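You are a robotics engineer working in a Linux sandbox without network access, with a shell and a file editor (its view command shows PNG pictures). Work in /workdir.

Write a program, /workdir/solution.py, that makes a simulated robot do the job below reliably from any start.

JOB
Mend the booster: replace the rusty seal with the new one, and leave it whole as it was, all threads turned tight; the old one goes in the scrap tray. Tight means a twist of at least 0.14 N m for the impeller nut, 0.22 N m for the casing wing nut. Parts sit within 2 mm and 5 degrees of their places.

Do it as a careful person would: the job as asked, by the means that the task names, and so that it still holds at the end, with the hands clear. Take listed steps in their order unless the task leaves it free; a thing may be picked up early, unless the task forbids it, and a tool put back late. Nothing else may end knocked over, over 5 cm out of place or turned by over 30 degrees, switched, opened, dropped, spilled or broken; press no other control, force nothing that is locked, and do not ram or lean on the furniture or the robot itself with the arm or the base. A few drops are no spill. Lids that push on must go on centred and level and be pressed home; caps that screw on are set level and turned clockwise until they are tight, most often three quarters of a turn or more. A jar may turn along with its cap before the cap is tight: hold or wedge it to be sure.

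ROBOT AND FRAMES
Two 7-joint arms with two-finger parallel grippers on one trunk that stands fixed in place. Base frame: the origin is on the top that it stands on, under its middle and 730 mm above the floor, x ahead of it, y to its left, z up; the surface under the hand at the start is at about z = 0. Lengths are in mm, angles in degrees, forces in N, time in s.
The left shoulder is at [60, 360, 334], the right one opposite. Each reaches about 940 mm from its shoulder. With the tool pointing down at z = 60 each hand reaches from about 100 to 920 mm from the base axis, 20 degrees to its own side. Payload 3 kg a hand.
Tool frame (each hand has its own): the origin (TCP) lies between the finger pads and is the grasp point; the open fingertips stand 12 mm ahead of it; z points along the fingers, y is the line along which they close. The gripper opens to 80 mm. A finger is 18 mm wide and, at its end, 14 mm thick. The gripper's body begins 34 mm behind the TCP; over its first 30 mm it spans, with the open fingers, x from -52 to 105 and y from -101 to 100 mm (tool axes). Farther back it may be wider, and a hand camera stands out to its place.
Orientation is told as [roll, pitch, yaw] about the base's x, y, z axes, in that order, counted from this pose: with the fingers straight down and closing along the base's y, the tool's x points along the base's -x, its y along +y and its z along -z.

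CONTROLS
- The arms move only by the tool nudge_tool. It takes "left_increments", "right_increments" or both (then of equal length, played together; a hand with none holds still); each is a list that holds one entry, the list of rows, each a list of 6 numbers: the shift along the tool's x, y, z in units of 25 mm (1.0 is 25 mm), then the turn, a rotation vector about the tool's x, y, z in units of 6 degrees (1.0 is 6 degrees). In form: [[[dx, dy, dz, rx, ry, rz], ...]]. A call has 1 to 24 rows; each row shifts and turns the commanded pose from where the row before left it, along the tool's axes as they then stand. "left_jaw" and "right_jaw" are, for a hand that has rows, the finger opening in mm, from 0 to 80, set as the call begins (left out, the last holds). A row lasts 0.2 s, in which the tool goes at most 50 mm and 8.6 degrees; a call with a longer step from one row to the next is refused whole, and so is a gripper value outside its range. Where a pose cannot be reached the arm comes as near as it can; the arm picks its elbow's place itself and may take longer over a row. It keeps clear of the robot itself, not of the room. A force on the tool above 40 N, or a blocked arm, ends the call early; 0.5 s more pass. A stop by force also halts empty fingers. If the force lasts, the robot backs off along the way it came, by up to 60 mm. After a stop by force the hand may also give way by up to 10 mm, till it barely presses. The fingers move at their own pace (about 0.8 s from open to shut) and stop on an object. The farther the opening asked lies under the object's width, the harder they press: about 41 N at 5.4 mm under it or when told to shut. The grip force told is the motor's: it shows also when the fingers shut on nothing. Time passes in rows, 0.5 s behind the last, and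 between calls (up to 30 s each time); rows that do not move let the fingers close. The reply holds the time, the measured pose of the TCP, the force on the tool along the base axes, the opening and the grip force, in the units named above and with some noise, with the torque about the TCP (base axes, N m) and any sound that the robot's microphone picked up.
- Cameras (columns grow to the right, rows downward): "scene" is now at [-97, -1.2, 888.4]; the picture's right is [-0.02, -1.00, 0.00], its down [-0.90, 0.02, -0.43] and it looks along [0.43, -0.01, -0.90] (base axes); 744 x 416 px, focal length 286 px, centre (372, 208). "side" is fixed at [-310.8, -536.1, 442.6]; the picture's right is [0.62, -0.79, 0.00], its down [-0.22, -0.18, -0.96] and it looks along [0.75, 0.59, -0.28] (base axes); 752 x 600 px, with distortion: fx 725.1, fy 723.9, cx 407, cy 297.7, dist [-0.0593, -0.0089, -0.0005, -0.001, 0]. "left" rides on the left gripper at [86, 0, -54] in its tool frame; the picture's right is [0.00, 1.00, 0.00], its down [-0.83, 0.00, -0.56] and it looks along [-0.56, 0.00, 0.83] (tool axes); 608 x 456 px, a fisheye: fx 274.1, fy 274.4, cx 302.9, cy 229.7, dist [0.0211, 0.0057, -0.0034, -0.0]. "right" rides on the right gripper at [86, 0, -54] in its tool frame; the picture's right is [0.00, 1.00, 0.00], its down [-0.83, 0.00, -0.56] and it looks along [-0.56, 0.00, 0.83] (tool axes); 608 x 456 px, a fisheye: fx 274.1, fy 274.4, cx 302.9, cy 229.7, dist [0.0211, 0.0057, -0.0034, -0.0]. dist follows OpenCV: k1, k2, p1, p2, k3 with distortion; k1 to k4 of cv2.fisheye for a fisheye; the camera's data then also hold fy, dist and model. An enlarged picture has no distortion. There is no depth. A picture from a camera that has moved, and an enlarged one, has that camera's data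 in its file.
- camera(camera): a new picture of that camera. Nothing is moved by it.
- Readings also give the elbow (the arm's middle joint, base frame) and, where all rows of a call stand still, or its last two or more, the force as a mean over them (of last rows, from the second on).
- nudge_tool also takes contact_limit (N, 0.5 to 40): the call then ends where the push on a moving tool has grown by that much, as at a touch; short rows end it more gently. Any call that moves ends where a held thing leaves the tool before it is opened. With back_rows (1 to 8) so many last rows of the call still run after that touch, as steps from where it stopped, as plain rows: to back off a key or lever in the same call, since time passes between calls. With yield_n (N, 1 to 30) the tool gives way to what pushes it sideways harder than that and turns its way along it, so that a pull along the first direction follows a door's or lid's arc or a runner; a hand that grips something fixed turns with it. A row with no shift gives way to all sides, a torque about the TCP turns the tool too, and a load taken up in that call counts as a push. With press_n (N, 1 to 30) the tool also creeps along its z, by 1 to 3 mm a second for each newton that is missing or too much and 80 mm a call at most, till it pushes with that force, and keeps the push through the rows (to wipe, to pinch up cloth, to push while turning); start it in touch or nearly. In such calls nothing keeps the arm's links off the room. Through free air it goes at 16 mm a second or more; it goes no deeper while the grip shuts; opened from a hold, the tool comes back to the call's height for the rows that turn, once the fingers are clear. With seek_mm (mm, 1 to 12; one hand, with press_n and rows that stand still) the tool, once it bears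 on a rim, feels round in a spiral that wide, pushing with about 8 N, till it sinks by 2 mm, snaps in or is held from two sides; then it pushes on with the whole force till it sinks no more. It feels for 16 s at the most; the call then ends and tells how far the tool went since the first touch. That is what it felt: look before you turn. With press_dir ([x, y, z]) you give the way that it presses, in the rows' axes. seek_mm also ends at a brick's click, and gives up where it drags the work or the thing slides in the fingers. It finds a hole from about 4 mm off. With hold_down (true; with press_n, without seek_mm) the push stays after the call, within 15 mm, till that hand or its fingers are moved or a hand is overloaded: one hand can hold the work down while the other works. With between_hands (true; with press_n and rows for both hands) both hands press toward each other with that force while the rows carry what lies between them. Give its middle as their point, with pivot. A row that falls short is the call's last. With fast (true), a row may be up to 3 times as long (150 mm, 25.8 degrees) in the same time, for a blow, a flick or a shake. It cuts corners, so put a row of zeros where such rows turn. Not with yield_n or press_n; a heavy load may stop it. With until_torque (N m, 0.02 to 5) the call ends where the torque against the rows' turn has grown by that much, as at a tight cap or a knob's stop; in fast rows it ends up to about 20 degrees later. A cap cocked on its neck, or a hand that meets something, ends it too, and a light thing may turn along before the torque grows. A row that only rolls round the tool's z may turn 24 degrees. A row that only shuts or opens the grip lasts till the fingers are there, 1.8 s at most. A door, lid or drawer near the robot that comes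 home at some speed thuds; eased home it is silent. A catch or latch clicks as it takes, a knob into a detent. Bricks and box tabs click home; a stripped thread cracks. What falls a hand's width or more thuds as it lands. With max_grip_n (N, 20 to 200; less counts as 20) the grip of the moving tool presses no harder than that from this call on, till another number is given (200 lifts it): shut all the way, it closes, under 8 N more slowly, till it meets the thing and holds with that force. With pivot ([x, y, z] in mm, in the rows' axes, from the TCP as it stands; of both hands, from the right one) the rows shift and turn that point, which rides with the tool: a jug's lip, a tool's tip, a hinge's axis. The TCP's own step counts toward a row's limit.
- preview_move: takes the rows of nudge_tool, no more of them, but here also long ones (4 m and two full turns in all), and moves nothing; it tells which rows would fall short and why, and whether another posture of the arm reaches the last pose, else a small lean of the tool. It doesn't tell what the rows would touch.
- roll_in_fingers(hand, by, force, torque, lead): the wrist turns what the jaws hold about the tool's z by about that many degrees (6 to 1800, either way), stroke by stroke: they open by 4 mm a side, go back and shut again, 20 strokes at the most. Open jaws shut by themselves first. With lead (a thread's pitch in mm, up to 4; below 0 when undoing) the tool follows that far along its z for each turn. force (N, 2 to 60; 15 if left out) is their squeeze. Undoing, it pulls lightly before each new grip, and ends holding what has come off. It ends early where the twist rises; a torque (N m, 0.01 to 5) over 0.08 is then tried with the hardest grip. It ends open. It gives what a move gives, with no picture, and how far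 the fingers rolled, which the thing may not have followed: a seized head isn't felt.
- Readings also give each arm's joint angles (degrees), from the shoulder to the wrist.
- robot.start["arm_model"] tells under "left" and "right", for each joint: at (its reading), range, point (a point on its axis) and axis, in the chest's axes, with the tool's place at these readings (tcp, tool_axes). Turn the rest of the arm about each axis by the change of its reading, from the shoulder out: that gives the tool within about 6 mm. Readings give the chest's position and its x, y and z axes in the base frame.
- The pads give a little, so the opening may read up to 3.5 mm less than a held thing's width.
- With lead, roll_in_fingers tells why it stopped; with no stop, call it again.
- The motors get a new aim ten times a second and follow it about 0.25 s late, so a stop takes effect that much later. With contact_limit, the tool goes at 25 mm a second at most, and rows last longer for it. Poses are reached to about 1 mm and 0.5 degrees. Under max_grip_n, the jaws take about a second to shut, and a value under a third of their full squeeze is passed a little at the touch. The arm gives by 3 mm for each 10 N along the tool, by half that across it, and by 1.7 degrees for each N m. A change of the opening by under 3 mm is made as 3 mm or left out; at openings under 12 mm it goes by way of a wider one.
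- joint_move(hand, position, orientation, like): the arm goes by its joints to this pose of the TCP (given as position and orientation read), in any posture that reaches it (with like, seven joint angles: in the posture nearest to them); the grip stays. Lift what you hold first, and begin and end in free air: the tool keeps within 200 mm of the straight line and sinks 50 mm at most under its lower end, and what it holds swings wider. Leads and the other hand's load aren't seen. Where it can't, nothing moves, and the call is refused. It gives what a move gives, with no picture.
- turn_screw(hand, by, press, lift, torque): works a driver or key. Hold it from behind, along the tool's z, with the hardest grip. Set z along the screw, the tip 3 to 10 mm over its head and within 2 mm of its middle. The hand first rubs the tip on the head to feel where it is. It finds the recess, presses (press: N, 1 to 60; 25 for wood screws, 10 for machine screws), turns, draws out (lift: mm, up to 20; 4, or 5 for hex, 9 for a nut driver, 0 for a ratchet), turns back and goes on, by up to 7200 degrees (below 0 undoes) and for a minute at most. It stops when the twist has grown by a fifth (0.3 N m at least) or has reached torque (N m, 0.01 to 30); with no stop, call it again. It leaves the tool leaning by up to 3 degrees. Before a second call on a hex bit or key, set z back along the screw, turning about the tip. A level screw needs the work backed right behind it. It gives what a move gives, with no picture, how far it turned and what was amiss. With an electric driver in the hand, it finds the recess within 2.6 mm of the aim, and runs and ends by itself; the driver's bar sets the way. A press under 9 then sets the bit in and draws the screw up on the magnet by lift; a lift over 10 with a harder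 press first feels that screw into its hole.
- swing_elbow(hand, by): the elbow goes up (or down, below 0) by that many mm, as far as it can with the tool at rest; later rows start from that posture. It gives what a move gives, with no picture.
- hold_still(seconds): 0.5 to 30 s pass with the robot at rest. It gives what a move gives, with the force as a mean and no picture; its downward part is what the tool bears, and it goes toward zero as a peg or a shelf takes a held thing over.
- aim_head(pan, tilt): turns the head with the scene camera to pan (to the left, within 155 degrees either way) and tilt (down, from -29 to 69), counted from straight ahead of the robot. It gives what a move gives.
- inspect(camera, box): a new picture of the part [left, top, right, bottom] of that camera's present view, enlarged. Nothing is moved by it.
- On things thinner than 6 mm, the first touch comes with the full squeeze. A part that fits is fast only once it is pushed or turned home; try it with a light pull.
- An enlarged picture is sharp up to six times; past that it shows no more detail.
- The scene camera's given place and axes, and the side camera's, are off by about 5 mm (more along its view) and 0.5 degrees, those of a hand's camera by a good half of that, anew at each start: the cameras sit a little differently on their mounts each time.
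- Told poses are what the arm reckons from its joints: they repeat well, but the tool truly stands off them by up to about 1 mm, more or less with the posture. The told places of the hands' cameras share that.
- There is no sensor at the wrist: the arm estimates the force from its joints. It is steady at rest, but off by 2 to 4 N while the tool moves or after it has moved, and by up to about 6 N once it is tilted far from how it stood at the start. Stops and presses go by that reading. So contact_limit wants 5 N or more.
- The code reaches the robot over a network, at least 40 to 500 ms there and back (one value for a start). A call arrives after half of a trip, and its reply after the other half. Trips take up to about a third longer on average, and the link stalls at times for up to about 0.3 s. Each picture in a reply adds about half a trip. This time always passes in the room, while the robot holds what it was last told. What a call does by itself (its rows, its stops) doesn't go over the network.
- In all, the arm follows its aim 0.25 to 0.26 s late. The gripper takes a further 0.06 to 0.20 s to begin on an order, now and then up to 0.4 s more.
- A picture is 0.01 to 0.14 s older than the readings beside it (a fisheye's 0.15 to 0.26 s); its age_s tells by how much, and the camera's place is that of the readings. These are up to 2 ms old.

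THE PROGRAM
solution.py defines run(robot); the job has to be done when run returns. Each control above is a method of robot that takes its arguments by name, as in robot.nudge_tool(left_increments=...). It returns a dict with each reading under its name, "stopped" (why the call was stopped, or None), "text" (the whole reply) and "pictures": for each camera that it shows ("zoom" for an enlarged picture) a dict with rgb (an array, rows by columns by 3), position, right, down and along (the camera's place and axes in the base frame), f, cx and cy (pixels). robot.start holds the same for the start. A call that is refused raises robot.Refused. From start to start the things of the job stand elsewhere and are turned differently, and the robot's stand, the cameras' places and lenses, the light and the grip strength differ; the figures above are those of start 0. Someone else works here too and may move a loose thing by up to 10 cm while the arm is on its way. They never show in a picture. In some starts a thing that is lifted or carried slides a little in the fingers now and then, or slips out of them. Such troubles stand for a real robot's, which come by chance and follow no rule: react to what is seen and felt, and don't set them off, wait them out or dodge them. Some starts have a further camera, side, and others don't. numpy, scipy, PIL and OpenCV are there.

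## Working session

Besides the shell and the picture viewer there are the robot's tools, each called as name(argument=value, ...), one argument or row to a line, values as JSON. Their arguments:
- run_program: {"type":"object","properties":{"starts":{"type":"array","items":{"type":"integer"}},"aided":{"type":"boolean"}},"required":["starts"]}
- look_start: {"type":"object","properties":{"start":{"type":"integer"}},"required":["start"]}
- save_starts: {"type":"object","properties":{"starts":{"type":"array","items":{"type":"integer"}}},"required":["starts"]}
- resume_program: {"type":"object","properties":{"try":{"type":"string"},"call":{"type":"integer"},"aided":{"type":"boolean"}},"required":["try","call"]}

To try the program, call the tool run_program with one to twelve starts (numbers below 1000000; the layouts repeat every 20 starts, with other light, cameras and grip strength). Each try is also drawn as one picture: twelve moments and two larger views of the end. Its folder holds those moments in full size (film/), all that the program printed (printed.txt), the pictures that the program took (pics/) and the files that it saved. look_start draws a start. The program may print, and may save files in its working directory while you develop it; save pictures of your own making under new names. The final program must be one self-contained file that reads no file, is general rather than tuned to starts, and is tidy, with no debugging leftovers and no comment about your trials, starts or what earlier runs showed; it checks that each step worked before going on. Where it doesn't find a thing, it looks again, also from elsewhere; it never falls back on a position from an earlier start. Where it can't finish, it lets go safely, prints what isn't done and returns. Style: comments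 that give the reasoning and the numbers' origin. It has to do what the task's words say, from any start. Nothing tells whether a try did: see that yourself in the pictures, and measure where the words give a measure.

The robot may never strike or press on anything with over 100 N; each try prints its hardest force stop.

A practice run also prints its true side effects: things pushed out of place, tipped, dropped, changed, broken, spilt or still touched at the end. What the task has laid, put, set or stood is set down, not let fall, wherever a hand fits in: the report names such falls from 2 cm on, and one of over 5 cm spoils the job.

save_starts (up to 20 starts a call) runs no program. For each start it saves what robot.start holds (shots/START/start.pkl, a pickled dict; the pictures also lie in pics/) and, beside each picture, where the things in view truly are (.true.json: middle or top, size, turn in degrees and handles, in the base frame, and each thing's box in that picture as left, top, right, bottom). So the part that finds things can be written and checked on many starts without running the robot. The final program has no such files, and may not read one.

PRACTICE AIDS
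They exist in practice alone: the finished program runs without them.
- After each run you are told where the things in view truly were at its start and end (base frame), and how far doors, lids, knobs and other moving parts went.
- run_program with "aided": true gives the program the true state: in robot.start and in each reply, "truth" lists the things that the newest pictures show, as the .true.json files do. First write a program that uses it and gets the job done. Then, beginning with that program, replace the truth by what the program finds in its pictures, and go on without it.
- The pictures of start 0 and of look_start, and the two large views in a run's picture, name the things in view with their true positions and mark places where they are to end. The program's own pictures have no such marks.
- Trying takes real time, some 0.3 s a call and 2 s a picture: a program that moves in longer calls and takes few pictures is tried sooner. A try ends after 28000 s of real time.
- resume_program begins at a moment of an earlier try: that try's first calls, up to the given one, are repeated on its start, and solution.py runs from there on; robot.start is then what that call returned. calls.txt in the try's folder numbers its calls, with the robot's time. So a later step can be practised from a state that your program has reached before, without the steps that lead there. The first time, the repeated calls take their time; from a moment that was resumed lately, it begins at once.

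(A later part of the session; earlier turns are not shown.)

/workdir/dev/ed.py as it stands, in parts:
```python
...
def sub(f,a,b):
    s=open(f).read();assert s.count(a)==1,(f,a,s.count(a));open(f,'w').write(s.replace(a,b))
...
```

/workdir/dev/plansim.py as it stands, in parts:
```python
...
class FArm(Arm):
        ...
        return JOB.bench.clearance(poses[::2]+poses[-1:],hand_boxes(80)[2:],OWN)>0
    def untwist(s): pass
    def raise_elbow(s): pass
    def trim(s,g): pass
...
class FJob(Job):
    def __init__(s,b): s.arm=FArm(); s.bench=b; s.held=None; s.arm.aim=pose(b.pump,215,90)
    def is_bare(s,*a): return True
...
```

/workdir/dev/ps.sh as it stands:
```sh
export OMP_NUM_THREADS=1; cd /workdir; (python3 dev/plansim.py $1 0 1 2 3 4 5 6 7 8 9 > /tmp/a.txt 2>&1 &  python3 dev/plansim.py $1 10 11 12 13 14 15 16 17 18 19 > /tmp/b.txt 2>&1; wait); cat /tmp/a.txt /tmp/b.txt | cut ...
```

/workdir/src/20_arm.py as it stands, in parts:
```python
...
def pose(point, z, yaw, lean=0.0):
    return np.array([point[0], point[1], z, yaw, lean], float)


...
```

```bash
cd /workdir; cat src/70_hand.py
```

```text
# ------------------------------------------------------------------ finding and handling

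SEEN = 0.55  # share of an outline on edges from which a part counts as found
LEANS = (0, 12, 24, 35, -12, -24, 40)
THINNEST = 2.0  # a wing is 4 thick, and the pads give


def stilt(lean):
    """How high the TCP has to stay over a top: the hand's lowest corner is a fingertip's or the bracket's."""
    corners = np.array([(9, 0, FINGERTIP), (-9, 0, FINGERTIP), (105, 0, -57), (-52, 0, -43)])
    return (-corners @ tool_axes(0, lean)[2] + [0.7, 0.7, 3, 3]).max()


def grip_height(part, lean):
    return max(part.grip + 9.5 * abs(math.sin(math.radians(lean))), stilt(lean))


class Hand:
    """Finds, takes and sets down parts with the right arm.

    `hold` is the held part's foot in the tool's axes, then the part's yaw less the hand's, and the
    lean at which the part hangs upright.
    """

    def __init__(self, robot):
        self.robot = robot
        self.arm = Arm(robot, 'right')
        self.camera = HandCamera(robot, self.arm)
        self.bench = Bench(self.arm.shoulder)
        self.held = self.hold = None

    # -- moving

    def height(self):
        """Of the TCP on its ways. A part is carried just over the studs, so that it can't fall far."""
        part = self.held
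        return STUD_TOP + 15 + part.grip + part.fallen * part.radius / 2 if part else TRAVEL

    def move(self, *targets, **options):
        """As Arm.go, with an eye on the held part: without it the fingers shut further."""
        part, start = self.held, self.arm.position
        arrived = self.arm.go(*targets, **options)
        if part and self.arm.opening < (THINNEST if part.fallen else part.width - 3):
            self.held, part.where, part.fallen = None, upright(start), True
            raise Mishap(f'the {part.name} slipped out of the fingers')
        return arrived

    def follow(self, legs, **options):
        """Go through lists of poses, and set the elbow right after each. False if stopped."""
        for leg in legs:
            if not self.move(*leg, rest=1, **options):
                return False
            self.arm.raise_elbow()
        return True

    def rise(self):
        if self.arm.aim[2] < self.height() - 5:
            self.arm.raise_elbow()
            if not self.follow([[aloft(self.arm.aim, self.height())]]):
                raise Mishap(f'the arm was stopped as it rose ({self.arm.stop})')
        if not self.held:
            self.arm.untwist()

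    def travel(self, target, jaw=None):
        """The way down is taken at half speed, and 60 at a time since the elbow drifts most there."""
        arm = self.arm
        self.rise()
        boxes = hand_boxes(max(arm.opening, jaw or 0), self.held)
        way = self.way(aloft(target, self.height()), boxes, self.bench.cloud())
        if way is None:
            self.bench.barred.append(target)
            raise Mishap('the hand finds no free way')
        stages = between(way[-1], [target], 60, 7.5) if target[2] < way[-1][2] else []
        if not (self.follow([way], jaw=jaw) and self.follow([[stage] for stage in stages], step=20)):
            self.bench.barred.append(target)
            raise Mishap(f'the arm was stopped on its way ({arm.stop})')
        arm.trim(0.6)

    def way(self, target, boxes, cloud):
        """Up, across and down along the fingers; by way of the pump, or over the leaflet, if need be."""
        low = self.height()
        start, end = aloft(self.arm.aim, low), aloft(target, low)
        over_pump = pose(self.bench.pump, low, (start[3] + end[3]) / 2)
        least = min(0, self.bench.clearance([start], boxes, cloud) - 1)
        for z, stops in itertools.product(sorted({low, low + 18, TRAVEL, 290, 350}), ([], [over_pump])):
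            corners = [pose(there, max(there[2], z), *there[3:]) for there in (start, *stops, end)]
            across = map(self.arm.unfolded, between(start, corners, 40, 7.5))
            way = [start, *across, end, target]
            if self.bench.clearance(between(start, way, 20, 12), boxes, cloud) > least and self.arm.can_reach(*way):
                return way
        return None

    def choose(self, targets, boxes, cloud, margin):
        """The first of the poses that the hand can get to with that much room to spare, or None."""
        for target in targets:
            if (self.arm.span(target) >= FOLDED + 3 and not self.bench.bars(target)
                    and self.bench.clearance([target], boxes, cloud) >= margin and self.way(target, boxes, cloud)):
                return target
        return None

    def yaws(self, point, phase=0.0, period=15.0, best=None):
        """The hand's yaws over a point that equal `phase`; first those near `best`, or easy for the wrist."""
        middle = self.arm.middle_yaw(point)
        yaws = middle + wrap(phase - middle, period) + np.arange(-360, 361, period)
        best = middle if best is None else best
        return sorted(yaws[abs(yaws - middle) <= 150], key=lambda yaw: abs(yaw - best))

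    def hover(self, point, anew=False):
        """Go where the camera sees a point, as nearly over it as can be; `anew` from 110 or more farther on."""
        def lens(there):
            return there[:3] + tool_axes(*there[3:]) @ self.camera.offset

        places = [point[:2] + (self.bench.pump[:2] - point[:2]) * share for share in (0, 0.25, 0.5, 0.75, 1)]
        # The camera looks back under the hand, so it should be on the side away from the pump.
        outward = bearing(point, self.bench.pump)
        targets = (pose(place, self.height(), yaw) for place in places
                   for yaw in sorted(self.yaws(place, period=30), key=lambda yaw: abs(wrap(yaw - outward)))[:6 + 3 * anew])
        targets = (there for there in targets if not anew or gap(lens(there), lens(self.arm.aim)) >= 110)
        target = self.choose(targets, hand_boxes(self.arm.opening, self.held), self.bench.cloud(), MARGIN)
        if target is None:
            raise Trouble('there is no free place to look from')
        self.travel(target)

    # -- finding

    def sight(self, part, guess, reach, turn):
        """Look closely for a part near a guess, from where the hand is. Returns its pose or None."""
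        view = self.camera.look(guess[:3] + [0, 0, part.height / 2], part.radius + reach + 10)
        where, share = fit(view, part, guess, grid(reach, 0.5), 0.5, turn)
        return where if share >= SEEN else None

    def scan(self, part, middle):
        """The same within 110, as far as someone may move it. That picture is coarse, so likenesses are checked."""
        view = self.camera.look(middle[:3], part.radius + 120)
        shifts = grid(110, 1.8)
        known = [other.where for other in PARTS if other is not part and other.where is not None]
        for _ in range(3):
            for where in known:
                shifts = shifts[np.linalg.norm(middle[:2] + shifts[:, :2] - where[:2], axis=1) > 18]
            likeness, share = fit(view, part, middle, shifts, 1.8, 180)
            where = self.sight(part, likeness, 5, 15) if share > SEEN else None
            if where is not None:
                return where
            known = [likeness]
        return None

    def two_views(self, point, radius):
        """Pictures of a place from two sides, or none if the hand can't get there."""
        views = []
        try:
            for anew in (False, True):
                self.hover(point, anew)
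                views.append(self.camera.look(point, radius))
        except Trouble:
            return []
        return views

    def suspects(self, part):
        """Places where a fallen part's middle may be: likely ones ever farther round, then doubtful ones."""
        bench, level, doubtful = self.bench, max(part.height / 2, 10), []
        last, top = upright(part.where, level)[:3], bench.pump[:3] + [0, 0, 120]
        # Over the pump it is mostly caught by the tip of its own shaft or stud.
        yield upright(bench.seat(part), 140 if part.side else 123)[:3] if gap(last, top) < 70 else last
        stations = [spot for spot in last + grid(690, 115) if bench.holds(spot) and gap(spot, bench.shoulder) < REACH + 80]
        for station in sorted([top] + stations, key=lambda spot: gap(spot, last) - spot[2] / 2):
            if station is top:
                shifts = np.concatenate([grid(75, 3) + [0, 0, z] for z in range(-30, 31, 5)])
            else:
                shifts = grid(110, 2.5)
            places, views = bench.vacant(station + shifts, part), self.two_views(station, 100 if station is top else 130)
            for rank, (score, place) in enumerate(blobs(views, part, places) if views and len(places) else []):
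                if score > 0.28 and rank < 4:
                    yield place
                else:
                    doubtful.append((score, place))
        for _, place in sorted(doubtful, key=lambda entry: -entry[0])[:40]:
            yield place

    def hunt(self, part):
        """The pose of a part that may lie anywhere and anyhow."""
        reach, tried = 20 if part.radius > 20 else 10, []  # how far a patch of colour may be off its middle
        for place in self.suspects(part):
            if all(np.linalg.norm(place - other) > reach / 2 for other in tried):
                tried.append(place)
                views = self.two_views(place, min(part.radius, 42) + reach + 8)
                where, share = fit_fallen(views, part, place, reach) if views else (None, 0)
                if share >= part.proof:
                    return where
        raise Trouble(f"the {part.name} isn't to be seen anywhere")

    def find(self, part):
        """Look where the part stood and round that place; hunt for it if it isn't there or has fallen."""
        last, where = upright(part.where, 0, part.where[3]), None
        if not part.fallen and part.where[2] < 50:
            self.hover(last)
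            where = self.sight(part, last, 15, 30)
            where = self.scan(part, last) if where is None else where
        if where is None:
            part.where = self.hunt(part)
            if np.hypot(*part.where[4:]) < 15 and part.where[2] < 8 and gap(part.where, self.bench.tray) > 60:
                where = self.sight(part, upright(part.where), 4, 180)
        part.fallen = where is None
        part.where = part.where if part.fallen else where

    def find_tray(self):
        """Look where the tray was, and then round that place."""
        last = self.bench.tray
        for offset in sorted(grid(150, 100), key=np.linalg.norm):
            self.hover(last[:3] + offset)
            score, where = spot_tray(self.camera.look(last[:3] + offset, 190), last[:3] + offset, 130)
            if score > 0.5:
                self.bench.tray = where
                return
        raise Trouble("the scrap tray isn't to be seen")

    # -- taking

    def grips(self, part, leans):
        """Poses for taking a part off the bench. Held as it was set down, it goes back turned as it was."""
        where, best = part.where, None if part.home is None else part.home[3]
        skews = (0, -9, 9, -18, 18, -27, 27) if part.side else (0,)  # wings have 29 of play in the fingers
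        for lean, skew in itertools.product(leans, skews):
            for yaw in self.yaws(where, where[3] + skew, part.period or 5, best):
                yield pose(where, where[2] + grip_height(part, lean), yaw, lean)

    def choose_grip(self, part, cloud):
        """Upright if possible, or None. The boxes and balls err on the big side, so at a pinch 2 will do."""
        for leans, margin in (([0], ROOMY), (LEANS, MARGIN), (LEANS, 2)):
            target = self.choose(self.grips(part, leans), hand_boxes(part.jaw), cloud, margin)
            if target is not None:
                return target
        return None

    def grasp(self, part, target):
        """Come down round a part whose place is known, and shut. True if it is in the fingers."""
        arm = self.arm
        if not (arm.settle(backed(target, min(part.height, 25) + FINGERTIP + 3 - min(part.grip, 15)))
                and arm.go(target, step=3, contact_limit=8)):
            return False
        arm.jaws(0)
        if abs(arm.opening - part.width) > 2:
            arm.jaws(part.jaw)
            return False
        hand = arm.measured()
        offset = (part.where[:3] - hand[:3]) @ tool_axes(*hand[3:])
        self.hold = np.array([offset[0], 0.0, offset[2], part.where[3] - hand[3], hand[4]])
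        self.held, part.where = part, None
        return True

    def take(self, part):
        """Take a part off the bench, with the hand upright.

        From a cramped place it is first fetched out with a leaning hand. It may be moved at any
        time, so the hand looks again on its way down.
        """
        for _ in range(7):
            target = self.stand(part)
            if target[4]:
                self.reserve(part, target[4])
            elif part.home is None:
                part.home = target
            self.travel(backed(target, 50), jaw=part.jaw)
            where = self.sight(part, part.where, 4, 10)
            if where is None:
                continue
            target[:2], target[3] = where[:2], target[3] + wrap(where[3] - part.where[3], 180)
            part.where = where
            if self.grasp(part, target):
                if not target[4]:
                    return
                self.park()
        raise Trouble(f"the {part.name} couldn't be taken")

    def stand(self, part):
        """See to it that a part stands on the bench with room to be taken. Returns the pose for that."""
        for _ in range(7):
            self.find(part)
            target = None if part.fallen else self.choose_grip(part, self.bench.cloud(part))
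            if target is not None:
                return target
            self.salvage(part)
        raise Trouble(f"the {part.name} couldn't be stood upright")

    # -- picking up what has fallen

    def holds(self, part, points, leans):
        """Ways to pick up a part with these points: (pose, opening, lean for setting it down).

        Those come first that leave it most nearly upright; from 12 degrees it rocks onto its foot.
        """
        top, floor, ways = attitude(part.where)[:, 2], points[:, 2].min(), []
        for yaw, lean in itertools.product(self.yaws(part.where, bearing((0, 0), top)), leans):
            # Low over the bench the wrist is about straight; it can't lean toward the shoulder.
            if lean and abs(wrap(yaw + 180 * (lean > 0) - bearing(self.arm.shoulder, part.where))) > 125:
                continue
            axes = tool_axes(yaw, lean)
            across = points @ axes[:, 1]
            left, right = (points[side * across > (side * across).max() - 1].mean(0) for side in (-1, 1))
            skew = math.degrees(math.acos(min(np.ptp(across) / np.linalg.norm(right - left), 1)))
            # The very tips take it; if it lies lower than they reach, their low corner does.
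            tcp = (left + right) / 2 - (FINGERTIP - 4) * axes[:, 2]
            tcp -= np.sign(lean) * np.clip(floor + stilt(lean) - tcp[2], 0, 4.5) * axes[:, 0]
            target = pose(tcp, max(tcp[2], floor + stilt(lean)), yaw, lean)
            for final in (0, 15, -15, 30, -30, -45, -55):
                upness = tool_axes(yaw, final)[2] @ axes.T @ top
                tilt = math.degrees(math.acos(np.clip(abs(upness) if part.reversible else upness, -1, 1)))
                ways.append((max(tilt, 12) + 0.2 * (abs(lean) + abs(final)) + skew, target, np.ptp(across) + 12, final))
        return [way[1:] for way in sorted(ways, key=lambda way: way[0])]

    def choose_hold(self, part, points):
        """At a pinch the fingers may brush low things, which are loose or flat; the touch stops them."""
        cloud = self.bench.cloud(part)
        tall = cloud[cloud[:, 2] + cloud[:, 3] > 30]
        for leans, near, margin in ((LEANS + (-35, -45), cloud, MARGIN), (LEANS, cloud, 0), ((0, 12, -12), tall, -2.5)):
            failed = []
            for target, jaw, final in self.holds(part, points, leans):
                if not any(target is other for other in failed):
                    if self.choose([target], hand_boxes(jaw), near, margin) is not None:
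                        return target, jaw, final
                    failed.append(target)
        raise Trouble(f'the hand has no room to take the {part.name}')

    def salvage(self, part):
        """Pick up a part however it lies, and set it down in the open, turned toward upright."""
        arm = self.arm
        points = placed(np.concatenate(part.body[:1] if part is CASING else part.body)[:, 0], part.where)
        if points[:, 2].min() < 5.5:  # it is on the bench: heights are seen up to 3 too high
            points[:, 2] -= points[:, 2].min()
        target, jaw, final = self.choose_hold(part, points)
        part.fallen, part.home = True, None if final else part.home
        self.reserve(part, final)
        self.travel(backed(target, 45), jaw=jaw)
        arm.go(target, step=3, contact_limit=8)
        if arm.position[2] < target[2] + 8:
            arm.jaws(0)
        if not THINNEST < arm.opening < jaw - 4:
            self.bench.barred.append(target)
            self.let_go(jaw)
            return
        hand, turned = arm.measured(), tool_axes(0, final)
        hanging = (np.vstack([points, part.where[:3]]) - hand[:3]) @ tool_axes(*hand[3:]) @ turned.T
        foot = np.array([*hanging.mean(0)[:2], min(hanging[:, 2].min(), -stilt(final))])
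        self.held, self.hold, last, part.where = part, np.array([*(foot @ turned), 0, final]), part.where, None
        if last[2] > 50 and not self.move(arm.raised(STUD_TOP + 10 - last[2]), step=4):  # it may be on the shaft
            self.release(last)
            raise Mishap(f'the {part.name} is caught on the pump')
        self.park()

    # -- holding

    def carried(self):
        """Where the held part should be."""
        hand = self.arm.measured()
        foot = hand[:3] + tool_axes(*hand[3:]) @ self.hold[:3]
        return upright(foot, foot[2], hand[3] + self.hold[3])

    def bring(self, where, yaw, tilt=0.0):
        """The hand's pose that puts the held part's foot at `where`."""
        lean = self.hold[4] + tilt
        return np.array([*(where[:3] - tool_axes(yaw, lean) @ self.hold[:3]), yaw, lean])

    def has_slid(self):
        """True if the held part's outline isn't within 1.7 of where it should be, as the camera sees it."""
        part, expected = self.held, self.carried()
        view = self.camera.look(expected[:3] + [0, 0, part.grip * 0.6], part.radius + 12)
        strokes = outline_at(view, part, expected)
        turns = range(-30, 31, 6) if part.side else [0]  # wings have play between the fingers
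        best = search(view, strokes, [expected + [0, 0, 0, turn, 0, 0] for turn in turns], grid(1, 0.5), 0.4)
        where, share = refine([(view, strokes)], best[1], np.diag([1, 1, 1, 3, 2, 2]))
        expected[3] = where[3]
        found, due = (view.project(placed(strokes, there).mean(1)) for there in (where, expected))
        return share < 0.45 or np.sqrt(((found - due) ** 2).sum(1).mean()) > 1.7 * view.scale(where[:3])

    # -- setting down

    def set_down(self, target):
        """Lower the held part till it touches, with the hand near that pose; let go and draw back."""
        self.travel(aloft(target, target[2] + 25))
        if self.move(target + [0, 0, 6, 0, 0], step=3, contact_limit=8):
            self.move(target - [0, 0, 4, 0, 0], step=1, contact_limit=6)
        foot = self.carried()
        self.release(upright(foot, 0, foot[3]))

    def release(self, where):
        part, self.held = self.held, None
        part.where = where
        self.let_go(max(part.jaw, self.arm.opening + 8))

    def let_go(self, jaw):
        self.arm.jaws(jaw)
        self.arm.go(backed(self.arm.aim, 30), step=15)
        self.arm.rebase()

    def is_bare(self, spot, radius):
        """True if nothing over 4 mm wide lies there; the cracks between the planks are narrower."""
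        view = self.camera.look(spot, radius + 10)
        x, y = np.meshgrid(*[np.arange(-radius, radius, 1.5)] * 2)
        wood = sample(view.paint('wood'), view.project(spot + np.dstack([x, y, 0 * x])))
        other = (wood < 0.5) & (np.hypot(x, y) < radius)
        return cv2.erode(other.astype(np.uint8), np.ones((3, 3), np.uint8)).sum() < 6

    def suits(self, part, home, lean, cloud):
        """True if the part can be set down there with that lean, and taken again with none."""
        boxes, leaning = hand_boxes(part.jaw, part), pose(home, grip_height(part, lean), home[3], lean)
        return (self.bench.clearance([home, leaning], boxes, cloud) >= ROOMY and not self.bench.hinders(part, home)
                and all(self.choose([there], boxes, cloud, 0) is not None for there in ([home, leaning] if lean else [home])))

    def homes(self, part, lean=0.0):
        """Poses for setting a part aside, at places 40 or more apart.

        A fallen one may stay on its side, so it is laid across the arm: that way the hand can lean.
        """
        cloud, found = self.bench.cloud(part, homes=True), []
        for spot in self.bench.free_spots(part):
            across = self.yaws(spot, bearing(self.arm.shoulder, spot) + 90, 180)
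            for yaw in across if part.fallen and lean else self.yaws(spot, period=10)[:24]:
                home = pose(spot, part.grip, yaw)
                if all(gap(home, other) >= 40 for other in found) and self.suits(part, home, lean, cloud):
                    found.append(home)
                    yield home

    def reserve(self, part, lean=0.0):
        """See that a part's home is bare wood, or else find it another."""
        planned = part.home is not None and self.suits(part, part.home, lean, self.bench.cloud(part))
        for home in itertools.chain([part.home] if planned else [], self.homes(part, lean)):
            self.hover(home)
            if self.is_bare(np.append(home[:2], 0), part.radius + 15):
                part.home = home
                return
        raise Trouble(f'there is no free place for the {part.name}')

    def park(self):
        part = self.held
        if part.home is None or self.bench.bars(self.bring(upright(part.home), part.home[3])):
            self.reserve(part, round(self.hold[4]))
        self.set_down(self.bring(upright(part.home), part.home[3]))
```

```bash
cd /workdir; cat src/80_job.py
```

```text
# ------------------------------------------------------------------ the job

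PUSH = 28.0  # a push fit takes up to 25 N; the robot stops at 40
GIVE = 0.3  # mm that the arm yields along the tool for each N
LOWEST = 102.0  # for the TCP over the shaft: below it the camera's bracket meets a stud
TRAY_FLOOR = 4.0
TURNS = 5.5  # that a nut runs freely; both threads have about six
DOUBT = 0.4  # N m: the twist's reading scatters by 0.1, and this is four times that
SHUT = (4, 0, 0)  # a twirl's wait for the fingers: 0.8 s


class Job(Hand):
    """The work on the pump."""

    # -- getting to know the bench

    def survey(self):
        """With both arms out of the way, the head camera shows roughly where everything is."""
        left, bench = Arm(self.robot, 'left'), self.bench
        left.go(pose(left.aim, max(left.aim[2], 400), 0), pose((430, 380), 650, 0))
        self.arm.go(pose(self.arm.aim, max(self.arm.aim[2], 400), 0), pose((470, -400), 480, 0), jaw=80)
        self.robot.aim_head(pan=0, tilt=64)
        head = View(self.robot.camera(camera='scene')['pictures']['scene'])
        head.learn_wood()
        bench.pump, bench.leaflet, bench.tray = spot_pump(head)[1], spot_leaflet(head)[1], spot_tray(head)[1]
        bench.walls, NEW_SEAL.where = spot_walls(head), spot_seal(head)[1]

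    def measure_pump(self):
        """Views all round the pump give its place and the hand camera's mounting error together."""
        bench, views = self.bench, []
        self.arm.go(pose(bench.pump, 400, 45), pose(bench.pump, 260, 90), rest=1)
        self.camera.learn_wood()
        view = self.camera.look(bench.pump[:3] + [0, 0, 135], 100)
        starts = [upright(bench.pump, 0, yaw) for yaw in range(-12, 13, 3)]
        rough = search(view, closed_pump(), starts, grid(35, 1), 1.0)[1]
        for shift, z, yaw in (((0, 0), 178, 90), ((0, 0), 178, 0), ((0, 0), 178, 180),
                              ((0, 55), 190, 90), ((-45, -15), 215, 90), ((45, -15), 215, 90)):
            if not self.arm.go(pose(rough[:2] + shift, z, yaw), rest=1):
                raise Trouble(f'the arm was stopped over the pump ({self.arm.stop})')
            views.append(self.camera.look(rough[:3] + [0, 0, 137], 85))
        self.camera.error, pump, shares = calibrate(views, closed_pump(), rough)
        if np.median(shares) < SEEN:
            raise Trouble("the pump couldn't be measured")
        # The head camera's error shifts all that it saw alike.
        for where in (bench.leaflet, bench.tray, NEW_SEAL.where):
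            where[:2] += pump[:2] - bench.pump[:2]
        bench.pump = pump
        for part in STACK + [OLD_SEAL]:
            part.where = self.bench.seat(part)

    def share_bench(self, seal):
        """Plan where the parts will stand, so that the hand keeps its room at the new seal and the tray.

        The casing takes most room, so it gets the first place that leaves some for all the others.
        """
        self.stand(seal)
        stripped = self.bench.cloud(*PARTS)
        seal.pickup, OLD_SEAL.home = self.choose_grip(seal, stripped), self.choose_tray_pose(OLD_SEAL, stripped)
        leans = {part: 0.0 for part in STACK[::-1] if part is not CASING}
        if seal.pickup is not None and seal.pickup[4]:
            leans = {seal: seal.pickup[4], **leans}
        for CASING.home in self.homes(CASING):
            for part, lean in leans.items():
                part.home = next(self.homes(part, lean), None)
                if part.home is None:
                    break
            else:
                return
            for part in leans:
                part.home = None
        raise Trouble('there is no room on the bench for the parts')

    def work_yaw(self, part):
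        """The studs must pass beside the hand's body; with the casing, the camera must see both lugs."""
        return self.bench.pump[3] + (0 if part is CASING else 90)

    def on_pump(self, part):
        """Look whether a part is on its shaft or stud, and note its height and yaw there.

        One that has slipped may lie askew and stand in the hand's way, so the first look is from afar.
        """
        seat, close = self.bench.seat(part), max(SHAFT_TOP, part.seat + part.height) + 32
        for z in [TRAVEL] * part.fallen + [close]:
            above = pose(seat, z, self.work_yaw(part))
            if gap(self.arm.aim, seat) < 3 and self.arm.aim[2] > z - 8:
                self.follow([[above]], step=20, jaw=part.jaw)
            else:
                self.travel(above, jaw=part.jaw)
            view = self.camera.look(seat[:3] + [0, 0, part.height], part.radius + 22)
            lifts = np.outer(np.arange(-2, STUD_TOP - part.seat, 0.5), [0, 0, 1])
            where, share = fit(view, part, seat, lifts, 0.5, 180 if part.pitch else 0)
            if share < 0.45:  # less than on the bench, as the shaft hides some of it
                return False
        # The picture tells heights to about a millimetre; the finer check is by touch.
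        part.where = upright(seat, where[2] if where[2] > part.seat + 2.5 else part.seat, where[3])
        part.fallen = False
        return True

    def is_seated(self, part):
        return self.on_pump(part) and part.where[2] == part.seat

    # -- nuts

    def grip_nut(self, nut, offset):
        """Grip a nut on its thread, with the wrist about `offset` degrees from the middle of its range."""
        yaw = self.arm.middle_yaw(nut.where) + offset
        target = pose(nut.where, nut.where[2] + nut.grip, yaw + wrap(nut.where[3] - yaw, nut.period))
        self.arm.go(backed(target, 30))
        if not self.grasp(nut, target):
            raise Mishap(f"the {nut.name} couldn't be gripped")

    def stroke(self, nut, turn, **options):
        """Shut the fingers and turn, following the thread."""
        wait = [SHUT] if self.arm.opening > nut.width + 4 else []
        return self.arm.twirl(*wait, (math.ceil(abs(turn) / 23), turn, nut.pitch * turn / 360), (1, 0, 0),
                              jaw=0, **options)

    def regrip(self, nut, foot, turn):
        """Open, and roll the hand back round a nut whose foot is at that height."""
        arm = self.arm
        target = pose(self.bench.seat(nut), max(foot, nut.seat) + nut.grip, arm.aim[3])
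        lift = 5 if nut.side else 0  # for the fingers' shanks to pass over the casing's inlet
        shift = arm.rows([target + [0, 0, lift, 0, 0]])
        arm.aim, arm.aim_axes = target + [0, 0, lift, 0, 0], tool_axes(target[3])
        if not arm.twirl((3, 0, 0), (math.ceil(abs(turn) / 23), turn, 0), (2, 0, -lift),
                         jaw=nut.jaw, lead_in=shift):
            self.release(upright(target, foot))
            raise Mishap(f'the fingers were stopped at the {nut.name}')
        arm.trim(0.6)

    def is_fast(self):
        """A light pull. The arm gives some 3 mm for 10 N, so on a threaded nut the hand stays behind."""
        before = self.arm.position[2]
        self.arm.twirl((2, 0, 3.5), (1, 0, 0))
        return self.arm.position[2] - before < 2.2

    def unscrew(self, nut):
        """Half a turn brings wings and flats back as they stood, so that is the length of a stroke."""
        foot, end = nut.where[2], self.arm.middle_yaw(nut.where) + 90
        loose = nut.seat + 3.8 * nut.pitch  # from here on it may be off its thread
        self.grip_nut(nut, -30)
        if foot > loose and not self.is_fast():
            return
        for _ in range(24):
            turn = end - self.arm.aim[3]
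            self.stroke(nut, turn)
            foot += 0.85 * nut.pitch * turn / 360  # the nut lags in the fingers
            if foot > loose and not self.is_fast():
                return
            self.regrip(nut, foot, -180)
        self.release(self.bench.seat(nut))
        raise Trouble(f"the {nut.name} doesn't come off")

    def start_thread(self, nut):
        """Set the held nut on its thread and turn it till it takes. Returns how far it has turned."""
        arm = self.arm
        turn = arm.middle_yaw(self.bench.seat(nut)) - 90 - arm.aim[3]
        for _ in range(3):
            self.lower(nut.seat + 3 * nut.pitch, 6)
            self.stroke(nut, turn)
            if self.is_fast():
                return -turn
            arm.twirl((math.ceil(-turn / 23), -turn, 0))
        raise Mishap(f"the {nut.name} doesn't take its thread")

    def drive(self, nut, free, twist):
        """Turn the held nut down, fast for the `free` degrees and then in steps, till that twist is felt.

        The robot's own torque stop is set off by a fast stroke's noise, so it serves only as a guard.
        """
        arm, foot = self.arm, self.carried()[2]
        end = arm.middle_yaw(self.bench.seat(nut)) - 90
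        for _ in range(150):
            if arm.aim[3] < end + 2:
                self.regrip(nut, foot, 180)
            before = arm.aim[3]
            self.stroke(nut, -min(max(free, 8), before - end), until_torque=0.7)
            free -= before - arm.aim[3]
            foot -= nut.pitch * (before - arm.aim[3]) / 360
            # The impeller nut's flats force the fingers apart at about 0.45 N m, and then turn no more.
            if arm.twist > twist or arm.opening > nut.width + 1.2:
                break
        else:
            self.release(self.bench.seat(nut))
            raise Trouble(f"the {nut.name} doesn't get tight")
        self.release(self.bench.seat(nut))
        if not self.is_seated(nut):
            raise Mishap(f'the {nut.name} binds before it is down')

    def tighten(self, nut):
        if not self.is_seated(nut):
            raise Trouble(f"the {nut.name} isn't on its seat")
        self.grip_nut(nut, 40)
        self.drive(nut, 0, nut.tight + DOUBT)

    # -- taking apart

    def take_off(self, part):
        """Take a part that `on_pump` has just seen off its shaft or stud."""
        if part.pitch:
            self.unscrew(part)
            return
        if not self.grasp(part, pose(part.where, part.where[2] + part.grip, self.arm.aim[3])):
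            raise Mishap(f"the {part.name} couldn't be gripped")
        if not self.move(self.arm.raised(STUD_TOP + 3 - self.carried()[2]), step=4):
            self.release(self.carried())
            raise Mishap(f"the {part.name} doesn't come off")

    def remove(self, part):
        """Get a part off the pump and standing on the bench."""
        self.reserve(part)
        if self.on_pump(part):
            self.take_off(part)
            self.park()
            return
        self.stand(part)
        if self.bench.hinders(part, part.where):
            self.take(part)
            self.park()

    def tray_poses(self, part):
        """Poses for setting a part on the tray's floor; close to the shoulder the hand has to lean."""
        tray = self.bench.tray
        for lean in (0, 12, 20, 28):
            dip = part.radius * math.sin(math.radians(lean))  # of its rim, from which it rocks upright
            for shift in sorted(grid(30, 10), key=np.linalg.norm):
                spot = tray[:3] + spin(tray[3]) @ shift + [0, 0, TRAY_FLOOR + dip]
                yield from (backed(pose(spot, spot[2], yaw, lean), part.grip) for yaw in self.yaws(spot, tray[3]))

    def choose_tray_pose(self, part, cloud):
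        target = self.choose(self.tray_poses(part), hand_boxes(part.jaw, part), cloud, 4)
        if target is None:
            raise Trouble('the hand has no room at the scrap tray')
        return target

    def scrap(self, part):
        """Stand the old seal in the tray, and see that it is there."""
        if self.on_pump(part):
            self.take_off(part)
        else:
            self.take(part)
        self.find_tray()
        self.set_down(self.choose_tray_pose(part, self.bench.cloud()))
        self.find_tray()
        where = self.sight(part, upright(self.bench.tray, TRAY_FLOOR), 42, 0)
        if where is None:
            part.fallen = True
            raise Mishap(f"the {part.name} isn't to be seen in the tray")
        part.where = where

    # -- putting together

    def present(self, part):
        """Fetch a part and hold it squarely, 3 over the studs' tips."""
        over = upright(self.bench.seat(part), STUD_TOP + 3, self.bench.pump[3])
        self.take(part)
        yaw = self.work_yaw(part)
        if part is CASING:  # it has to face as it did
            yaw = self.yaws(over, over[3] - self.hold[3], 360)[0]
        elif part.pitch:  # for a long first stroke
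            yaw = self.arm.middle_yaw(over) + 140
        self.travel(self.bring(over + [0, 0, 5, 0, 0, 0], yaw))
        if self.has_slid():
            raise Mishap(f'the {part.name} has slid in the fingers')
        self.arm.settle(self.bring(over, yaw))

    def lower(self, depth, force):
        """Slide the held part down to that height of its foot. Returns how far short it stops."""
        self.move(self.arm.raised(depth - self.carried()[2] - GIVE * force), step=1.5, contact_limit=force)
        return self.carried()[2] - depth

    def press_home(self, part, force):
        """Push on a part's top with the fingertips. Returns how far over its seat it then stands."""
        arm = self.arm
        above = pose(self.bench.seat(part), *arm.aim[2:4])
        arm.go(above, rest=2, jaw=16)  # the shaft is 12 thick
        touch = part.seat + part.height + FINGERTIP
        arm.go(pose(above, touch - GIVE * force, above[3]), step=1.5, rest=2, contact_limit=force + 2)
        short = arm.position[2] - touch
        arm.go(above, step=10)
        arm.rebase()
        return short

    def push_on(self, part):
        """Slide the held part down its shaft or studs, and press it home if it is a tight fit."""
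        depth = max(part.seat, LOWEST + GIVE * PUSH - part.grip)
        if self.lower(depth, 7) > 1 and self.carried()[2] < SHAFT_TOP - 3:  # else it stands on the tip
            self.lower(depth, PUSH)
        short = self.carried()[2] - part.seat
        if short > part.guided:
            raise Mishap(f"the {part.name} doesn't go on")
        self.release(self.carried())
        for force in (PUSH, PUSH + 4, PUSH + 8):
            if short > 0.9:
                short = self.press_home(part, force)
        if short > 1.5 or not self.is_seated(part):  # of the 2 mm allowed, 0.5 is left to the measurement
            raise Mishap(f"the {part.name} doesn't go home")

    def install(self, part):
        if (part.fallen or part.where[2] > 50) and self.on_pump(part):  # left there by the last try
            self.remove(part)
        self.present(part)
        if part.pitch:
            free = 360 * TURNS - self.start_thread(part)
            # One wing nut alone would tilt the casing, so the first is only run up snug for now.
            self.drive(part, free, DOUBT if part is RIGHT_NUT else part.tight + DOUBT)
        else:
            self.push_on(part)
        part.home = part.pickup = None

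    # -- the whole

    def empty_hand(self):
        if self.held:
            self.move(self.arm.raised(max(STUD_TOP + 3 - self.carried()[2], 0)), step=4)
            self.park()

    def persist(self, step, part):
        """Do a step; after a mishap set down what is in the hand and begin it again."""
        for _ in range(5):
            try:
                self.empty_hand()
                step(part)
                return
            except Mishap as mishap:
                print(f'Trying again: {mishap}.')
                last = mishap
        raise Trouble(last)

    def plan(self):
        steps = [('find', self.share_bench, NEW_SEAL)]
        steps += [('take off', self.remove, part) for part in STACK]
        steps += [('scrap', self.scrap, OLD_SEAL)]
        steps += [('put on', self.install, part) for part in [NEW_SEAL] + STACK[::-1]]
        return steps + [('tighten', self.tighten, nut) for nut in (RIGHT_NUT, LEFT_NUT)]

    def withdraw(self):
        """Set down whatever is still held, and lift the hand clear."""
        try:
            self.empty_hand()
        except Trouble as trouble:
            print(f'Not set aside: {trouble}.')
        if self.held:  # then on whatever lies under it
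            self.arm.go(self.arm.raised(-self.carried()[2] - 3), step=3, contact_limit=8)
            if self.arm.stop != 'out of reach':
                self.release(self.carried())
        self.arm.go(aloft(self.arm.aim), pose(aloft(self.arm.aim), 330, self.arm.aim[3]))


def mend(job):
    steps = job.plan()
    try:
        job.survey()
        job.measure_pump()
        job.find_tray()
        while steps:
            job.persist(*steps[0][1:])
            steps.pop(0)
        print('The booster is mended.')
    except Trouble as trouble:
        print(f'Stopped: {trouble}. Not done: ' + ', '.join(f'{verb} the {part.name}' for verb, _, part in steps))
    job.withdraw()


def run(robot):
    mend(Job(robot))
```

```bash
cd /workdir; cat dev/devtools.py dev/spyjob.py dev/full.py dev/t35.py dev/t37.py dev/sl.sh dev/ed.py dev/lay.py
```

```text
# ---- development only
import builtins, json, pickle
_log = open('log.txt', 'w')
def log(*a):
    builtins.print(*[np.round(x, 2) if isinstance(x, (np.ndarray, float)) else x for x in a], file=_log, flush=True)
np.set_printoptions(suppress=True, linewidth=200)
def extra(rep):
    return ' | '.join(l for l in rep['text'].split('\n') if not l.startswith(('time_s','left_','right_','chest ','head pan','left joints','right joints','stops so far','stopped in','hardest press')))
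class Spy:
    def __init__(s, robot):
        s.r = robot; s.start = robot.start; s.Refused = robot.Refused; s.n = 0; s.truth = {}; s.note(robot.start); s.pics = []
    def note(s, rep):
        seen = {}
        for t in rep.get('truth', []) or []: seen.setdefault(t['name'], []).append(t)
        s.truth.update(seen); s.seen = seen
    def __getattr__(s, name):
        def call(**kw):
            s.n += 1
            rep = getattr(s.r, name)(**kw)
            if rep.get('pictures'):
                s.note(rep)
                log('  #%d %s %s' % (s.n, name, kw.get('camera')))
                s.pics.append({'n': s.n, 'tag': getattr(Spy, 'tag', ''), 'truth': rep.get('truth'), 'cam': kw.get('camera'), 'box': kw.get('box'),
                               'read': {k: v for k, v in rep.items() if k.startswith(('left_', 'right_'))},
                               'pic': [{k: (np.asarray(v).tolist() if k != 'model' else v) for k, v in p.items() if k != 'rgb'} for p in rep['pictures'].values()][0]})
                json.dump(s.pics, open('pics.json', 'w'))
            elif name == 'preview_move':
                log('  #%d preview' % s.n, rep['text'][:300].replace('\n', ' | '))
            else:
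                h = 'left' if 'left_increments' in kw or kw.get('hand') == 'left' else 'right'
                o = {k: v for k, v in kw.items() if 'incr' not in k}
                log('  #%d t%.0f' % (s.n, rep['time_s']), name[:5], h[0], len(kw.get(h + '_increments', [[]])[0]), ' '.join('%s=%s' % (k.replace(h + '_', ''), v) for k, v in o.items()), rep[h + '_position'], rep[h + '_orientation'], 'F', rep[h + '_ft_force'], 'Mz', rep[h + '_moment'][2], 'op', rep[h + '_opening'], 'g', rep[h + '_gripper_force'], 'q', [round(q) for q in rep[h + '_joint angles']], 'el', [round(q) for q in rep[h + '_elbow']], (rep["stopped"] or "")[14:].replace("the force on the tool changed by as much as was asked","TOUCH").replace("the commanded pose","cmd").replace(" (right hand)","")[:150], extra(rep)[:250])
            return rep
        return call


# dev: log every fit against the truth, and fall back on the truth
TN = {'left wing nut': 'casing wing nut', 'right wing nut': 'casing wing nut', 'casing': 'blue booster casing', 'impeller nut': 'impeller nut',
      'impeller': 'closed pump impeller', 'spacer': 'white seal spacer', 'rusty seal': 'rusty seal', 'new seal': 'new seal'}
SPY = None; CHEAT = False
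def true_where(part, near, seen=True):
    ts = (SPY.seen if seen else SPY.truth).get(TN[part.name], [])
    if not ts: return None
    t = min(ts, key=lambda t: gap(t['centre'], near))
    yaw = t["yaw"] + (0 if "wing" in part.name else 90)
    c = np.array(t['centre'], float)
    if part.name == 'casing': c += spin(yaw) @ [11.3, 0, 0]
    return np.array([c[0], c[1], t['foot_top_z'][0], yaw, t.get('tilt', 0), 0])
def note_fit(kind, part, where, share, guess):
    t = true_where(part, guess)
    SPY.pics[-1].update(kind=kind, part=part.name, where=list(map(float, where)), guess=list(map(float, guess)), share=share, true=None if t is None else t.tolist(), error=list(map(float, JOB.camera.error)), wood=None if JOB.camera.wood is None else list(map(float, JOB.camera.wood)))
    json.dump(SPY.pics, open('pics.json', 'w'))
    log('FIT', kind, part.name, where, 'share %.2f' % share, 'guess', np.round(where - guess, 1), 'true', t)
    return t
_fit = fit
def fit(view, part, guess, shifts, step, turn):
    where, share = _fit(view, part, guess, shifts, step, turn)
    note_fit('pump' if shifts[:, 2].any() else 'fit%d' % round(np.abs(shifts).max()), part, where, share, guess)
    return where, share
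_persist = Job.persist
def persist(self, step, part):
    log('STEP', step.__name__, part.name, SPY.n); save_state(self, 'state_%s_%s.pkl' % (step.__name__, part.name.replace(' ', '_')))
    return _persist(self, step, part)
Job.persist = persist
def print(*a):
    builtins.print(*a); log('PRINT', *a)
_slide = Hand.has_slid
def has_slid(self):
    r = _slide(self)
    note_fit('held', self.held, self.carried(), float(r), self.carried()); log('SLIDE', r)
    return r
Hand.has_slid = has_slid
_is_bare = Hand.is_bare
def is_bare(self, spot, radius):
    r = _is_bare(self, spot, radius); SPY.pics[-1].update(kind='bare', where=list(map(float, spot)), radius=radius); json.dump(SPY.pics, open('pics.json', 'w')); log('BARE', spot, r); return r
Hand.is_bare = is_bare
_share = Job.share_bench
def share_bench(self, seal):
    _share(self, seal); log('HOMES', *[(p.name, p.home) for p in PARTS], seal.pickup)
Job.share_bench = share_bench
def dev_job(robot):
    global SPY, JOB
    SPY = Spy(robot); JOB = Job(SPY); return JOB
def save_state(job, name='state.pkl'):
    pickle.dump(dict(error=job.camera.error, wood=job.camera.wood, lens=dict(job.camera.lens, rgb=np.zeros(np.shape(job.camera.lens['rgb'])[:2] + (0,), np.uint8)), mount=job.camera.mount, offset=job.camera.offset, pump=job.bench.pump, tray=job.bench.tray, leaflet=job.bench.leaflet, walls=job.bench.walls,
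                     parts=[(p.where, p.home) for p in PARTS], lost=[p.fallen for p in PARTS], pickup=NEW_SEAL.pickup, aim=job.arm.aim, n=SPY.n, held=PARTS.index(job.held) if job.held else None, hold=job.hold), open(name, 'wb'))
def load_job(robot):
    global SPY, JOB
    import base64, zlib
    s = pickle.loads(zlib.decompress(base64.b64decode(STATE)))
    SPY = Spy(robot)
    SPY.start = dict(robot.start, arm_model={'right': {'point': [[60, -360, 0]]}, 'left': {'point': [[60, 360, 0]]}}, pictures={'right': s['lens']})
    JOB = job = Job(SPY)
    c = job.camera; c.error, c.wood, c.mount, c.offset = s['error'], s['wood'], s['mount'], s['offset']
    b = job.bench; b.pump, b.tray, b.leaflet = s['pump'], s['tray'], s['leaflet']; b.walls = s.get('walls', s['pump'][:2] + [438, 600])
    for p, (w, h) in zip(PARTS, s['parts']): p.where, p.home = w, h
    NEW_SEAL.pickup = s.get('pickup')
    for p, l in zip(PARTS, s.get('lost', [])): p.fallen = l
    if s.get('held') is not None: job.held, job.hold = PARTS[s['held']], s['hold']
    for k, v in s.get('more', {}).items(): setattr(job, k, v)
    job.arm.aim = s['aim'].copy(); job.arm.rebase()
    return job
def run(robot):
    mend(dev_job(robot))
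def run(robot):
    job = load_job(robot); arm = job.arm
    part = LEFT_NUT
    for k in range(4):
        if k and not job.on_pump(part): print('not on pump'); break
        job.take_off(part)
        job.move(arm.raised(15))
        job.robot.camera(camera='right')
        print(k, SPY.n, arm.position, arm.opening, [(t['centre'], t['tilt']) for t in SPY.seen.get(TN[part.name], [])])
        job.held = None
        arm.go(arm.aim + [0, 0, 70, 0, 0], step=35, jaw=part.width + 8, rest=8)
def run(robot):
    job = dev_job(robot); arm = job.arm
    rng = np.random.default_rng(int(abs(robot.start['right_position'][0] * 10)))
    job.survey(); job.measure_pump(); job.find_tray(); job.persist(job.share_bench, NEW_SEAL)
    def truth(part, avoid):
        job.robot.camera(camera='scene'); job.robot.camera(camera='right')
        ts = [t for t in SPY.truth.get(TN[part.name], []) if all(gap(t['centre'], a) > 3 for a in avoid)]
        return ts[0] if ts else None
    def note(kind, part, t, middle):
        SPY.pics[-1].update(kind=kind, part=part.name, true=t, middle=list(map(float, middle)), error=list(map(float, job.camera.error)), wood=list(map(float, job.camera.wood)),
                            pump=list(map(float, job.bench.pump)), tray=list(map(float, job.bench.tray)), leaflet=list(map(float, job.bench.leaflet)), walls=list(map(float, job.bench.walls)),
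                            others={p.name: list(map(float, p.where)) for p in PARTS if p.where is not None and p is not part})
        json.dump(SPY.pics, open('pics.json', 'w'))
    avoid = [job.bench.seat(RIGHT_NUT)]
    for part in STACK + [OLD_SEAL, NEW_SEAL]:
        try:
            if part is NEW_SEAL: job.take(part)
            else:
                if not job.on_pump(part): raise Trouble('not on pump')
                job.take_off(part)
            job.rise()
            over = rng.random() < {RIGHT_NUT: 0.7, HEX_NUT: 0.6, SPACER: 0.5, NEW_SEAL: 0.4, IMPELLER: 0.2}.get(part, 0)
            if part is CASING and rng.random() < 0.5: job.park(); continue
            if over:
                spot = job.bench.pump[:3] + spin(rng.uniform(0, 360)) @ [rng.uniform(12, 26) + (8 if part.side else 0), 0, 0]
                there = pose(spot, job.height() + (12 if part.side else -8), 90, rng.uniform(-15, 15))
                job.travel(pose(there, job.height() + 15, 90)); job.move(there, step=10)
            else:
                home = part.home if part in STACK else next(job.homes(part))
                there = pose(home, part.grip + rng.uniform(40, 120), home[3], rng.uniform(-30, 25) * (0.4 if part is CASING else 1))
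                job.travel(pose(there, there[2], there[3])); job.move(there, step=10)
            log('DROPAT', SPY.n)
            job.held = None
            arm.go(arm.aim + [0, 0, 0.1, 0, 0], jaw=part.width + 14, rest=8)
            arm.go(pose(arm.aim, 260, arm.aim[3]))
            t = truth(part, avoid if part.side else [])
            rel = np.array(t['centre']) - job.bench.pump[:3]
            print('DROP', part.name, rel.round(), 'tilt', t['tilt'], SPY.n)
            part.where = upright(t['centre'], max(t['centre'][2] - part.height / 2, 0), t['yaw']); part.fallen = True
            save_state(job, 'state_fell_%s.pkl' % part.name.replace(' ', '_'))
            if part is LEFT_NUT: avoid = [t['centre']]
            if job.bench.holds(part.where):
                middle = upright(part.where[:2] + rng.uniform(-55, 55, 2))
                if t['centre'][2] > 50: middle = job.bench.pump + [0, 0, 110, 0, 0, 0]
                for k in (0, 1):
                    job.hover(middle, k); job.camera.look(middle[:3], 130 if middle[2] == 0 else 100); note('wide%d' % k, part, t, middle)
                c = np.array(t['centre']) + rng.normal(0, 2, 3)
                for k in (0, 1):
                    job.hover(c, k); job.camera.look(c, min(part.radius, 50) + 20); note('close%d' % k, part, t, c)
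        except Trouble as e:
            print('TROUBLE', part.name, e)
            if job.held: job.release(job.carried())
            if part in (CASING, HEX_NUT) or part.side: break
    job.withdraw()
#!/bin/bash
# short log: drop joints, orientation, previews
sed -E 's/ q \[[^]]*\] el \[[^]]*\]//; s/nudge r //; s/contact_limit/cl/; s/; cmd now lies on the row.s line, as far along as the tool got//' "$1" | grep -v -e 'inspect' -e 'every row is in reach' | cut -c1-${2:-170}
J='/workdir/src/80_job.py';H='/workdir/src/70_hand.py';P='/workdir/src/40_parts.py';A='/workdir/src/20_arm.py';V='/workdir/src/30_vision.py';B='/workdir/src/60_bench.py';C='/workdir/src/50_coarse.py'
def sub(f,a,b):
    s=open(f).read();assert s.count(a)==1,(f,a,s.count(a));open(f,'w').write(s.replace(a,b))
def cut(f,a,b,new):
    s=open(f).read();i=s.index(a);j=s.index(b,i) if b else len(s);open(f,'w').write(s[:i]+new+s[j:])
import sys; sys.path.insert(0,'/workdir/dev')
from off import *
def layout(s):
    d=T0(s); b=Bench(np.array([60,-360.]))
    c=d['impeller nut']['centre'] if 'impeller nut' in d else np.array(d['blue booster casing']['centre'])+[11.5,0,0]
    b.pump=upright(c); t=d['scrap tray']; b.tray=upright(t['top'],0,t['yaw'])
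    l=d['booster pump leaflet']; y=l['yaw']+90; b.leaflet=upright(np.array(l['centre'])-spin(y)@[96.5,0,0],0,y)
    b.walls=b.pump[:2]+[440,600]
    for p in PARTS: p.where=p.home=p.pickup=None
    NEW_SEAL.where=upright(d['new seal']['centre'])
    for p in STACK+[OLD_SEAL]: p.where=upright(b.pump[:3]+[0,p.side,0],p.seat,0)
    return b
```

```bash
cd /workdir; cp -r src /tmp/src_v6; python3 - <<'E'
import sys; sys.path.insert(0,'dev')
from ed import *
F='/workdir/dev/plansim.py'
sub(F,"    def untwist(s): pass\n","    position=property(lambda s: s.aim[:3].copy())\n    def untwist(s): pass\n")
sub(F,"s.held=None; s.arm.aim=pose(b.pump,215,90)","s.held=None; s.arm.aim=pose(b.pump,215,90); s.camera=type('C',(),{'offset':np.array([86,0,-54.])})")
E
time bash dev/ps.sh 0
```

```text
0 prev 252 top 215 3s FAIL the hand has no room to take the new seal
1 prev 85 top 227 6s 450,-405 510,-360 435,-270 180,-60 555,-300 405,-375 | tray lean 12 | new seal lean0 c7
2 prev 105 top 227 4s 180,0 450,-375 390,-285 210,-60 405,-105 390,-165
3 prev 85 top 290 8s 525,-375 390,-420 420,-255 480,-345 540,-285 390,-360 | tray lean 20
4 prev 20 top 215 1s FAIL the hand has no room to take the new seal
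5 prev 4 top 215 1s FAIL the hand has no room to take the new seal
6 prev 85 top 227 7s 390,-420 585,-285 405,-255 450,-375 495,-330 390,-360
7 prev 36 top 215 1s FAIL the hand has no room to take the new seal
8 prev 85 top 227 3s 390,-360 225,-75 420,-255 450,-75 540,-195 435,-120
Traceback (most recent call last):
  File "/workdir/dev/plansim.py", line 62, in <module>
    for s in map(int,sys.argv[2:]): sim(s,np.random.default_rng(seed*100+s) if seed else None)
                                    ~~~^^^^^^^^^^^^^^^^^^^^^^^^^^^^^^^^^^^^^^^^^^^^^^^^^^^^^^^
  File "/workdir/dev/plansim.py", line 46, in sim
    job.hover(b.tray); job.share_bench(NEW_SEAL)
                       ~~~~~~~~~~~~~~~^^^^^^^^^^
  File "src", line 1444, in share_bench
  File "src", line 1233, in stand
  File "src", line 1287, in salvage
  File "src", line 207, in jaws
  File "src", line 154, in play
AttributeError: 'FArm' object has no attribute 'side'
10 prev 85 top 233 7s 315,150 375,-480 390,-360 495,-435 525,-375 360,-195 | tray lean 12
11 prev 85 top 227 9s 315,210 405,210 405,-405 195,150 165,75 345,-195
12 prev 144 top 290 6s 315,255 135,30 435,-315 135,-45 135,210 330,-180
13 prev 85 top 227 8s 240,180 330,195 390,-420 135,90 390,150 375,-225 | new seal lean0 c10
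14 prev 85 top 227 2s 540,-195 420,-15 420,-255 480,-165 435,-120 360,-150 | new seal lean0 c6
15 prev 109 top 290 4s 540,-360 180,-60 420,-255 480,-345 540,-270 405,-360
16 prev 204 top 215 3s FAIL the hand has no room to take the new seal
17 prev 85 top 227 4s 180,-60 495,-360 420,-270 405,-375 540,-285 465,-165
18 prev 109 top 227 3s 405,-405 390,-105 375,-285 330,-165 480,-345 375,-165 | tray lean 20
19 prev 85 top 227 4s 510,-330 390,-360 420,-255 540,-255 210,-75 525,-195 | new seal lean0 c9
real	0m51.103s
user	1m25.775s
sys	0m0.429s
```

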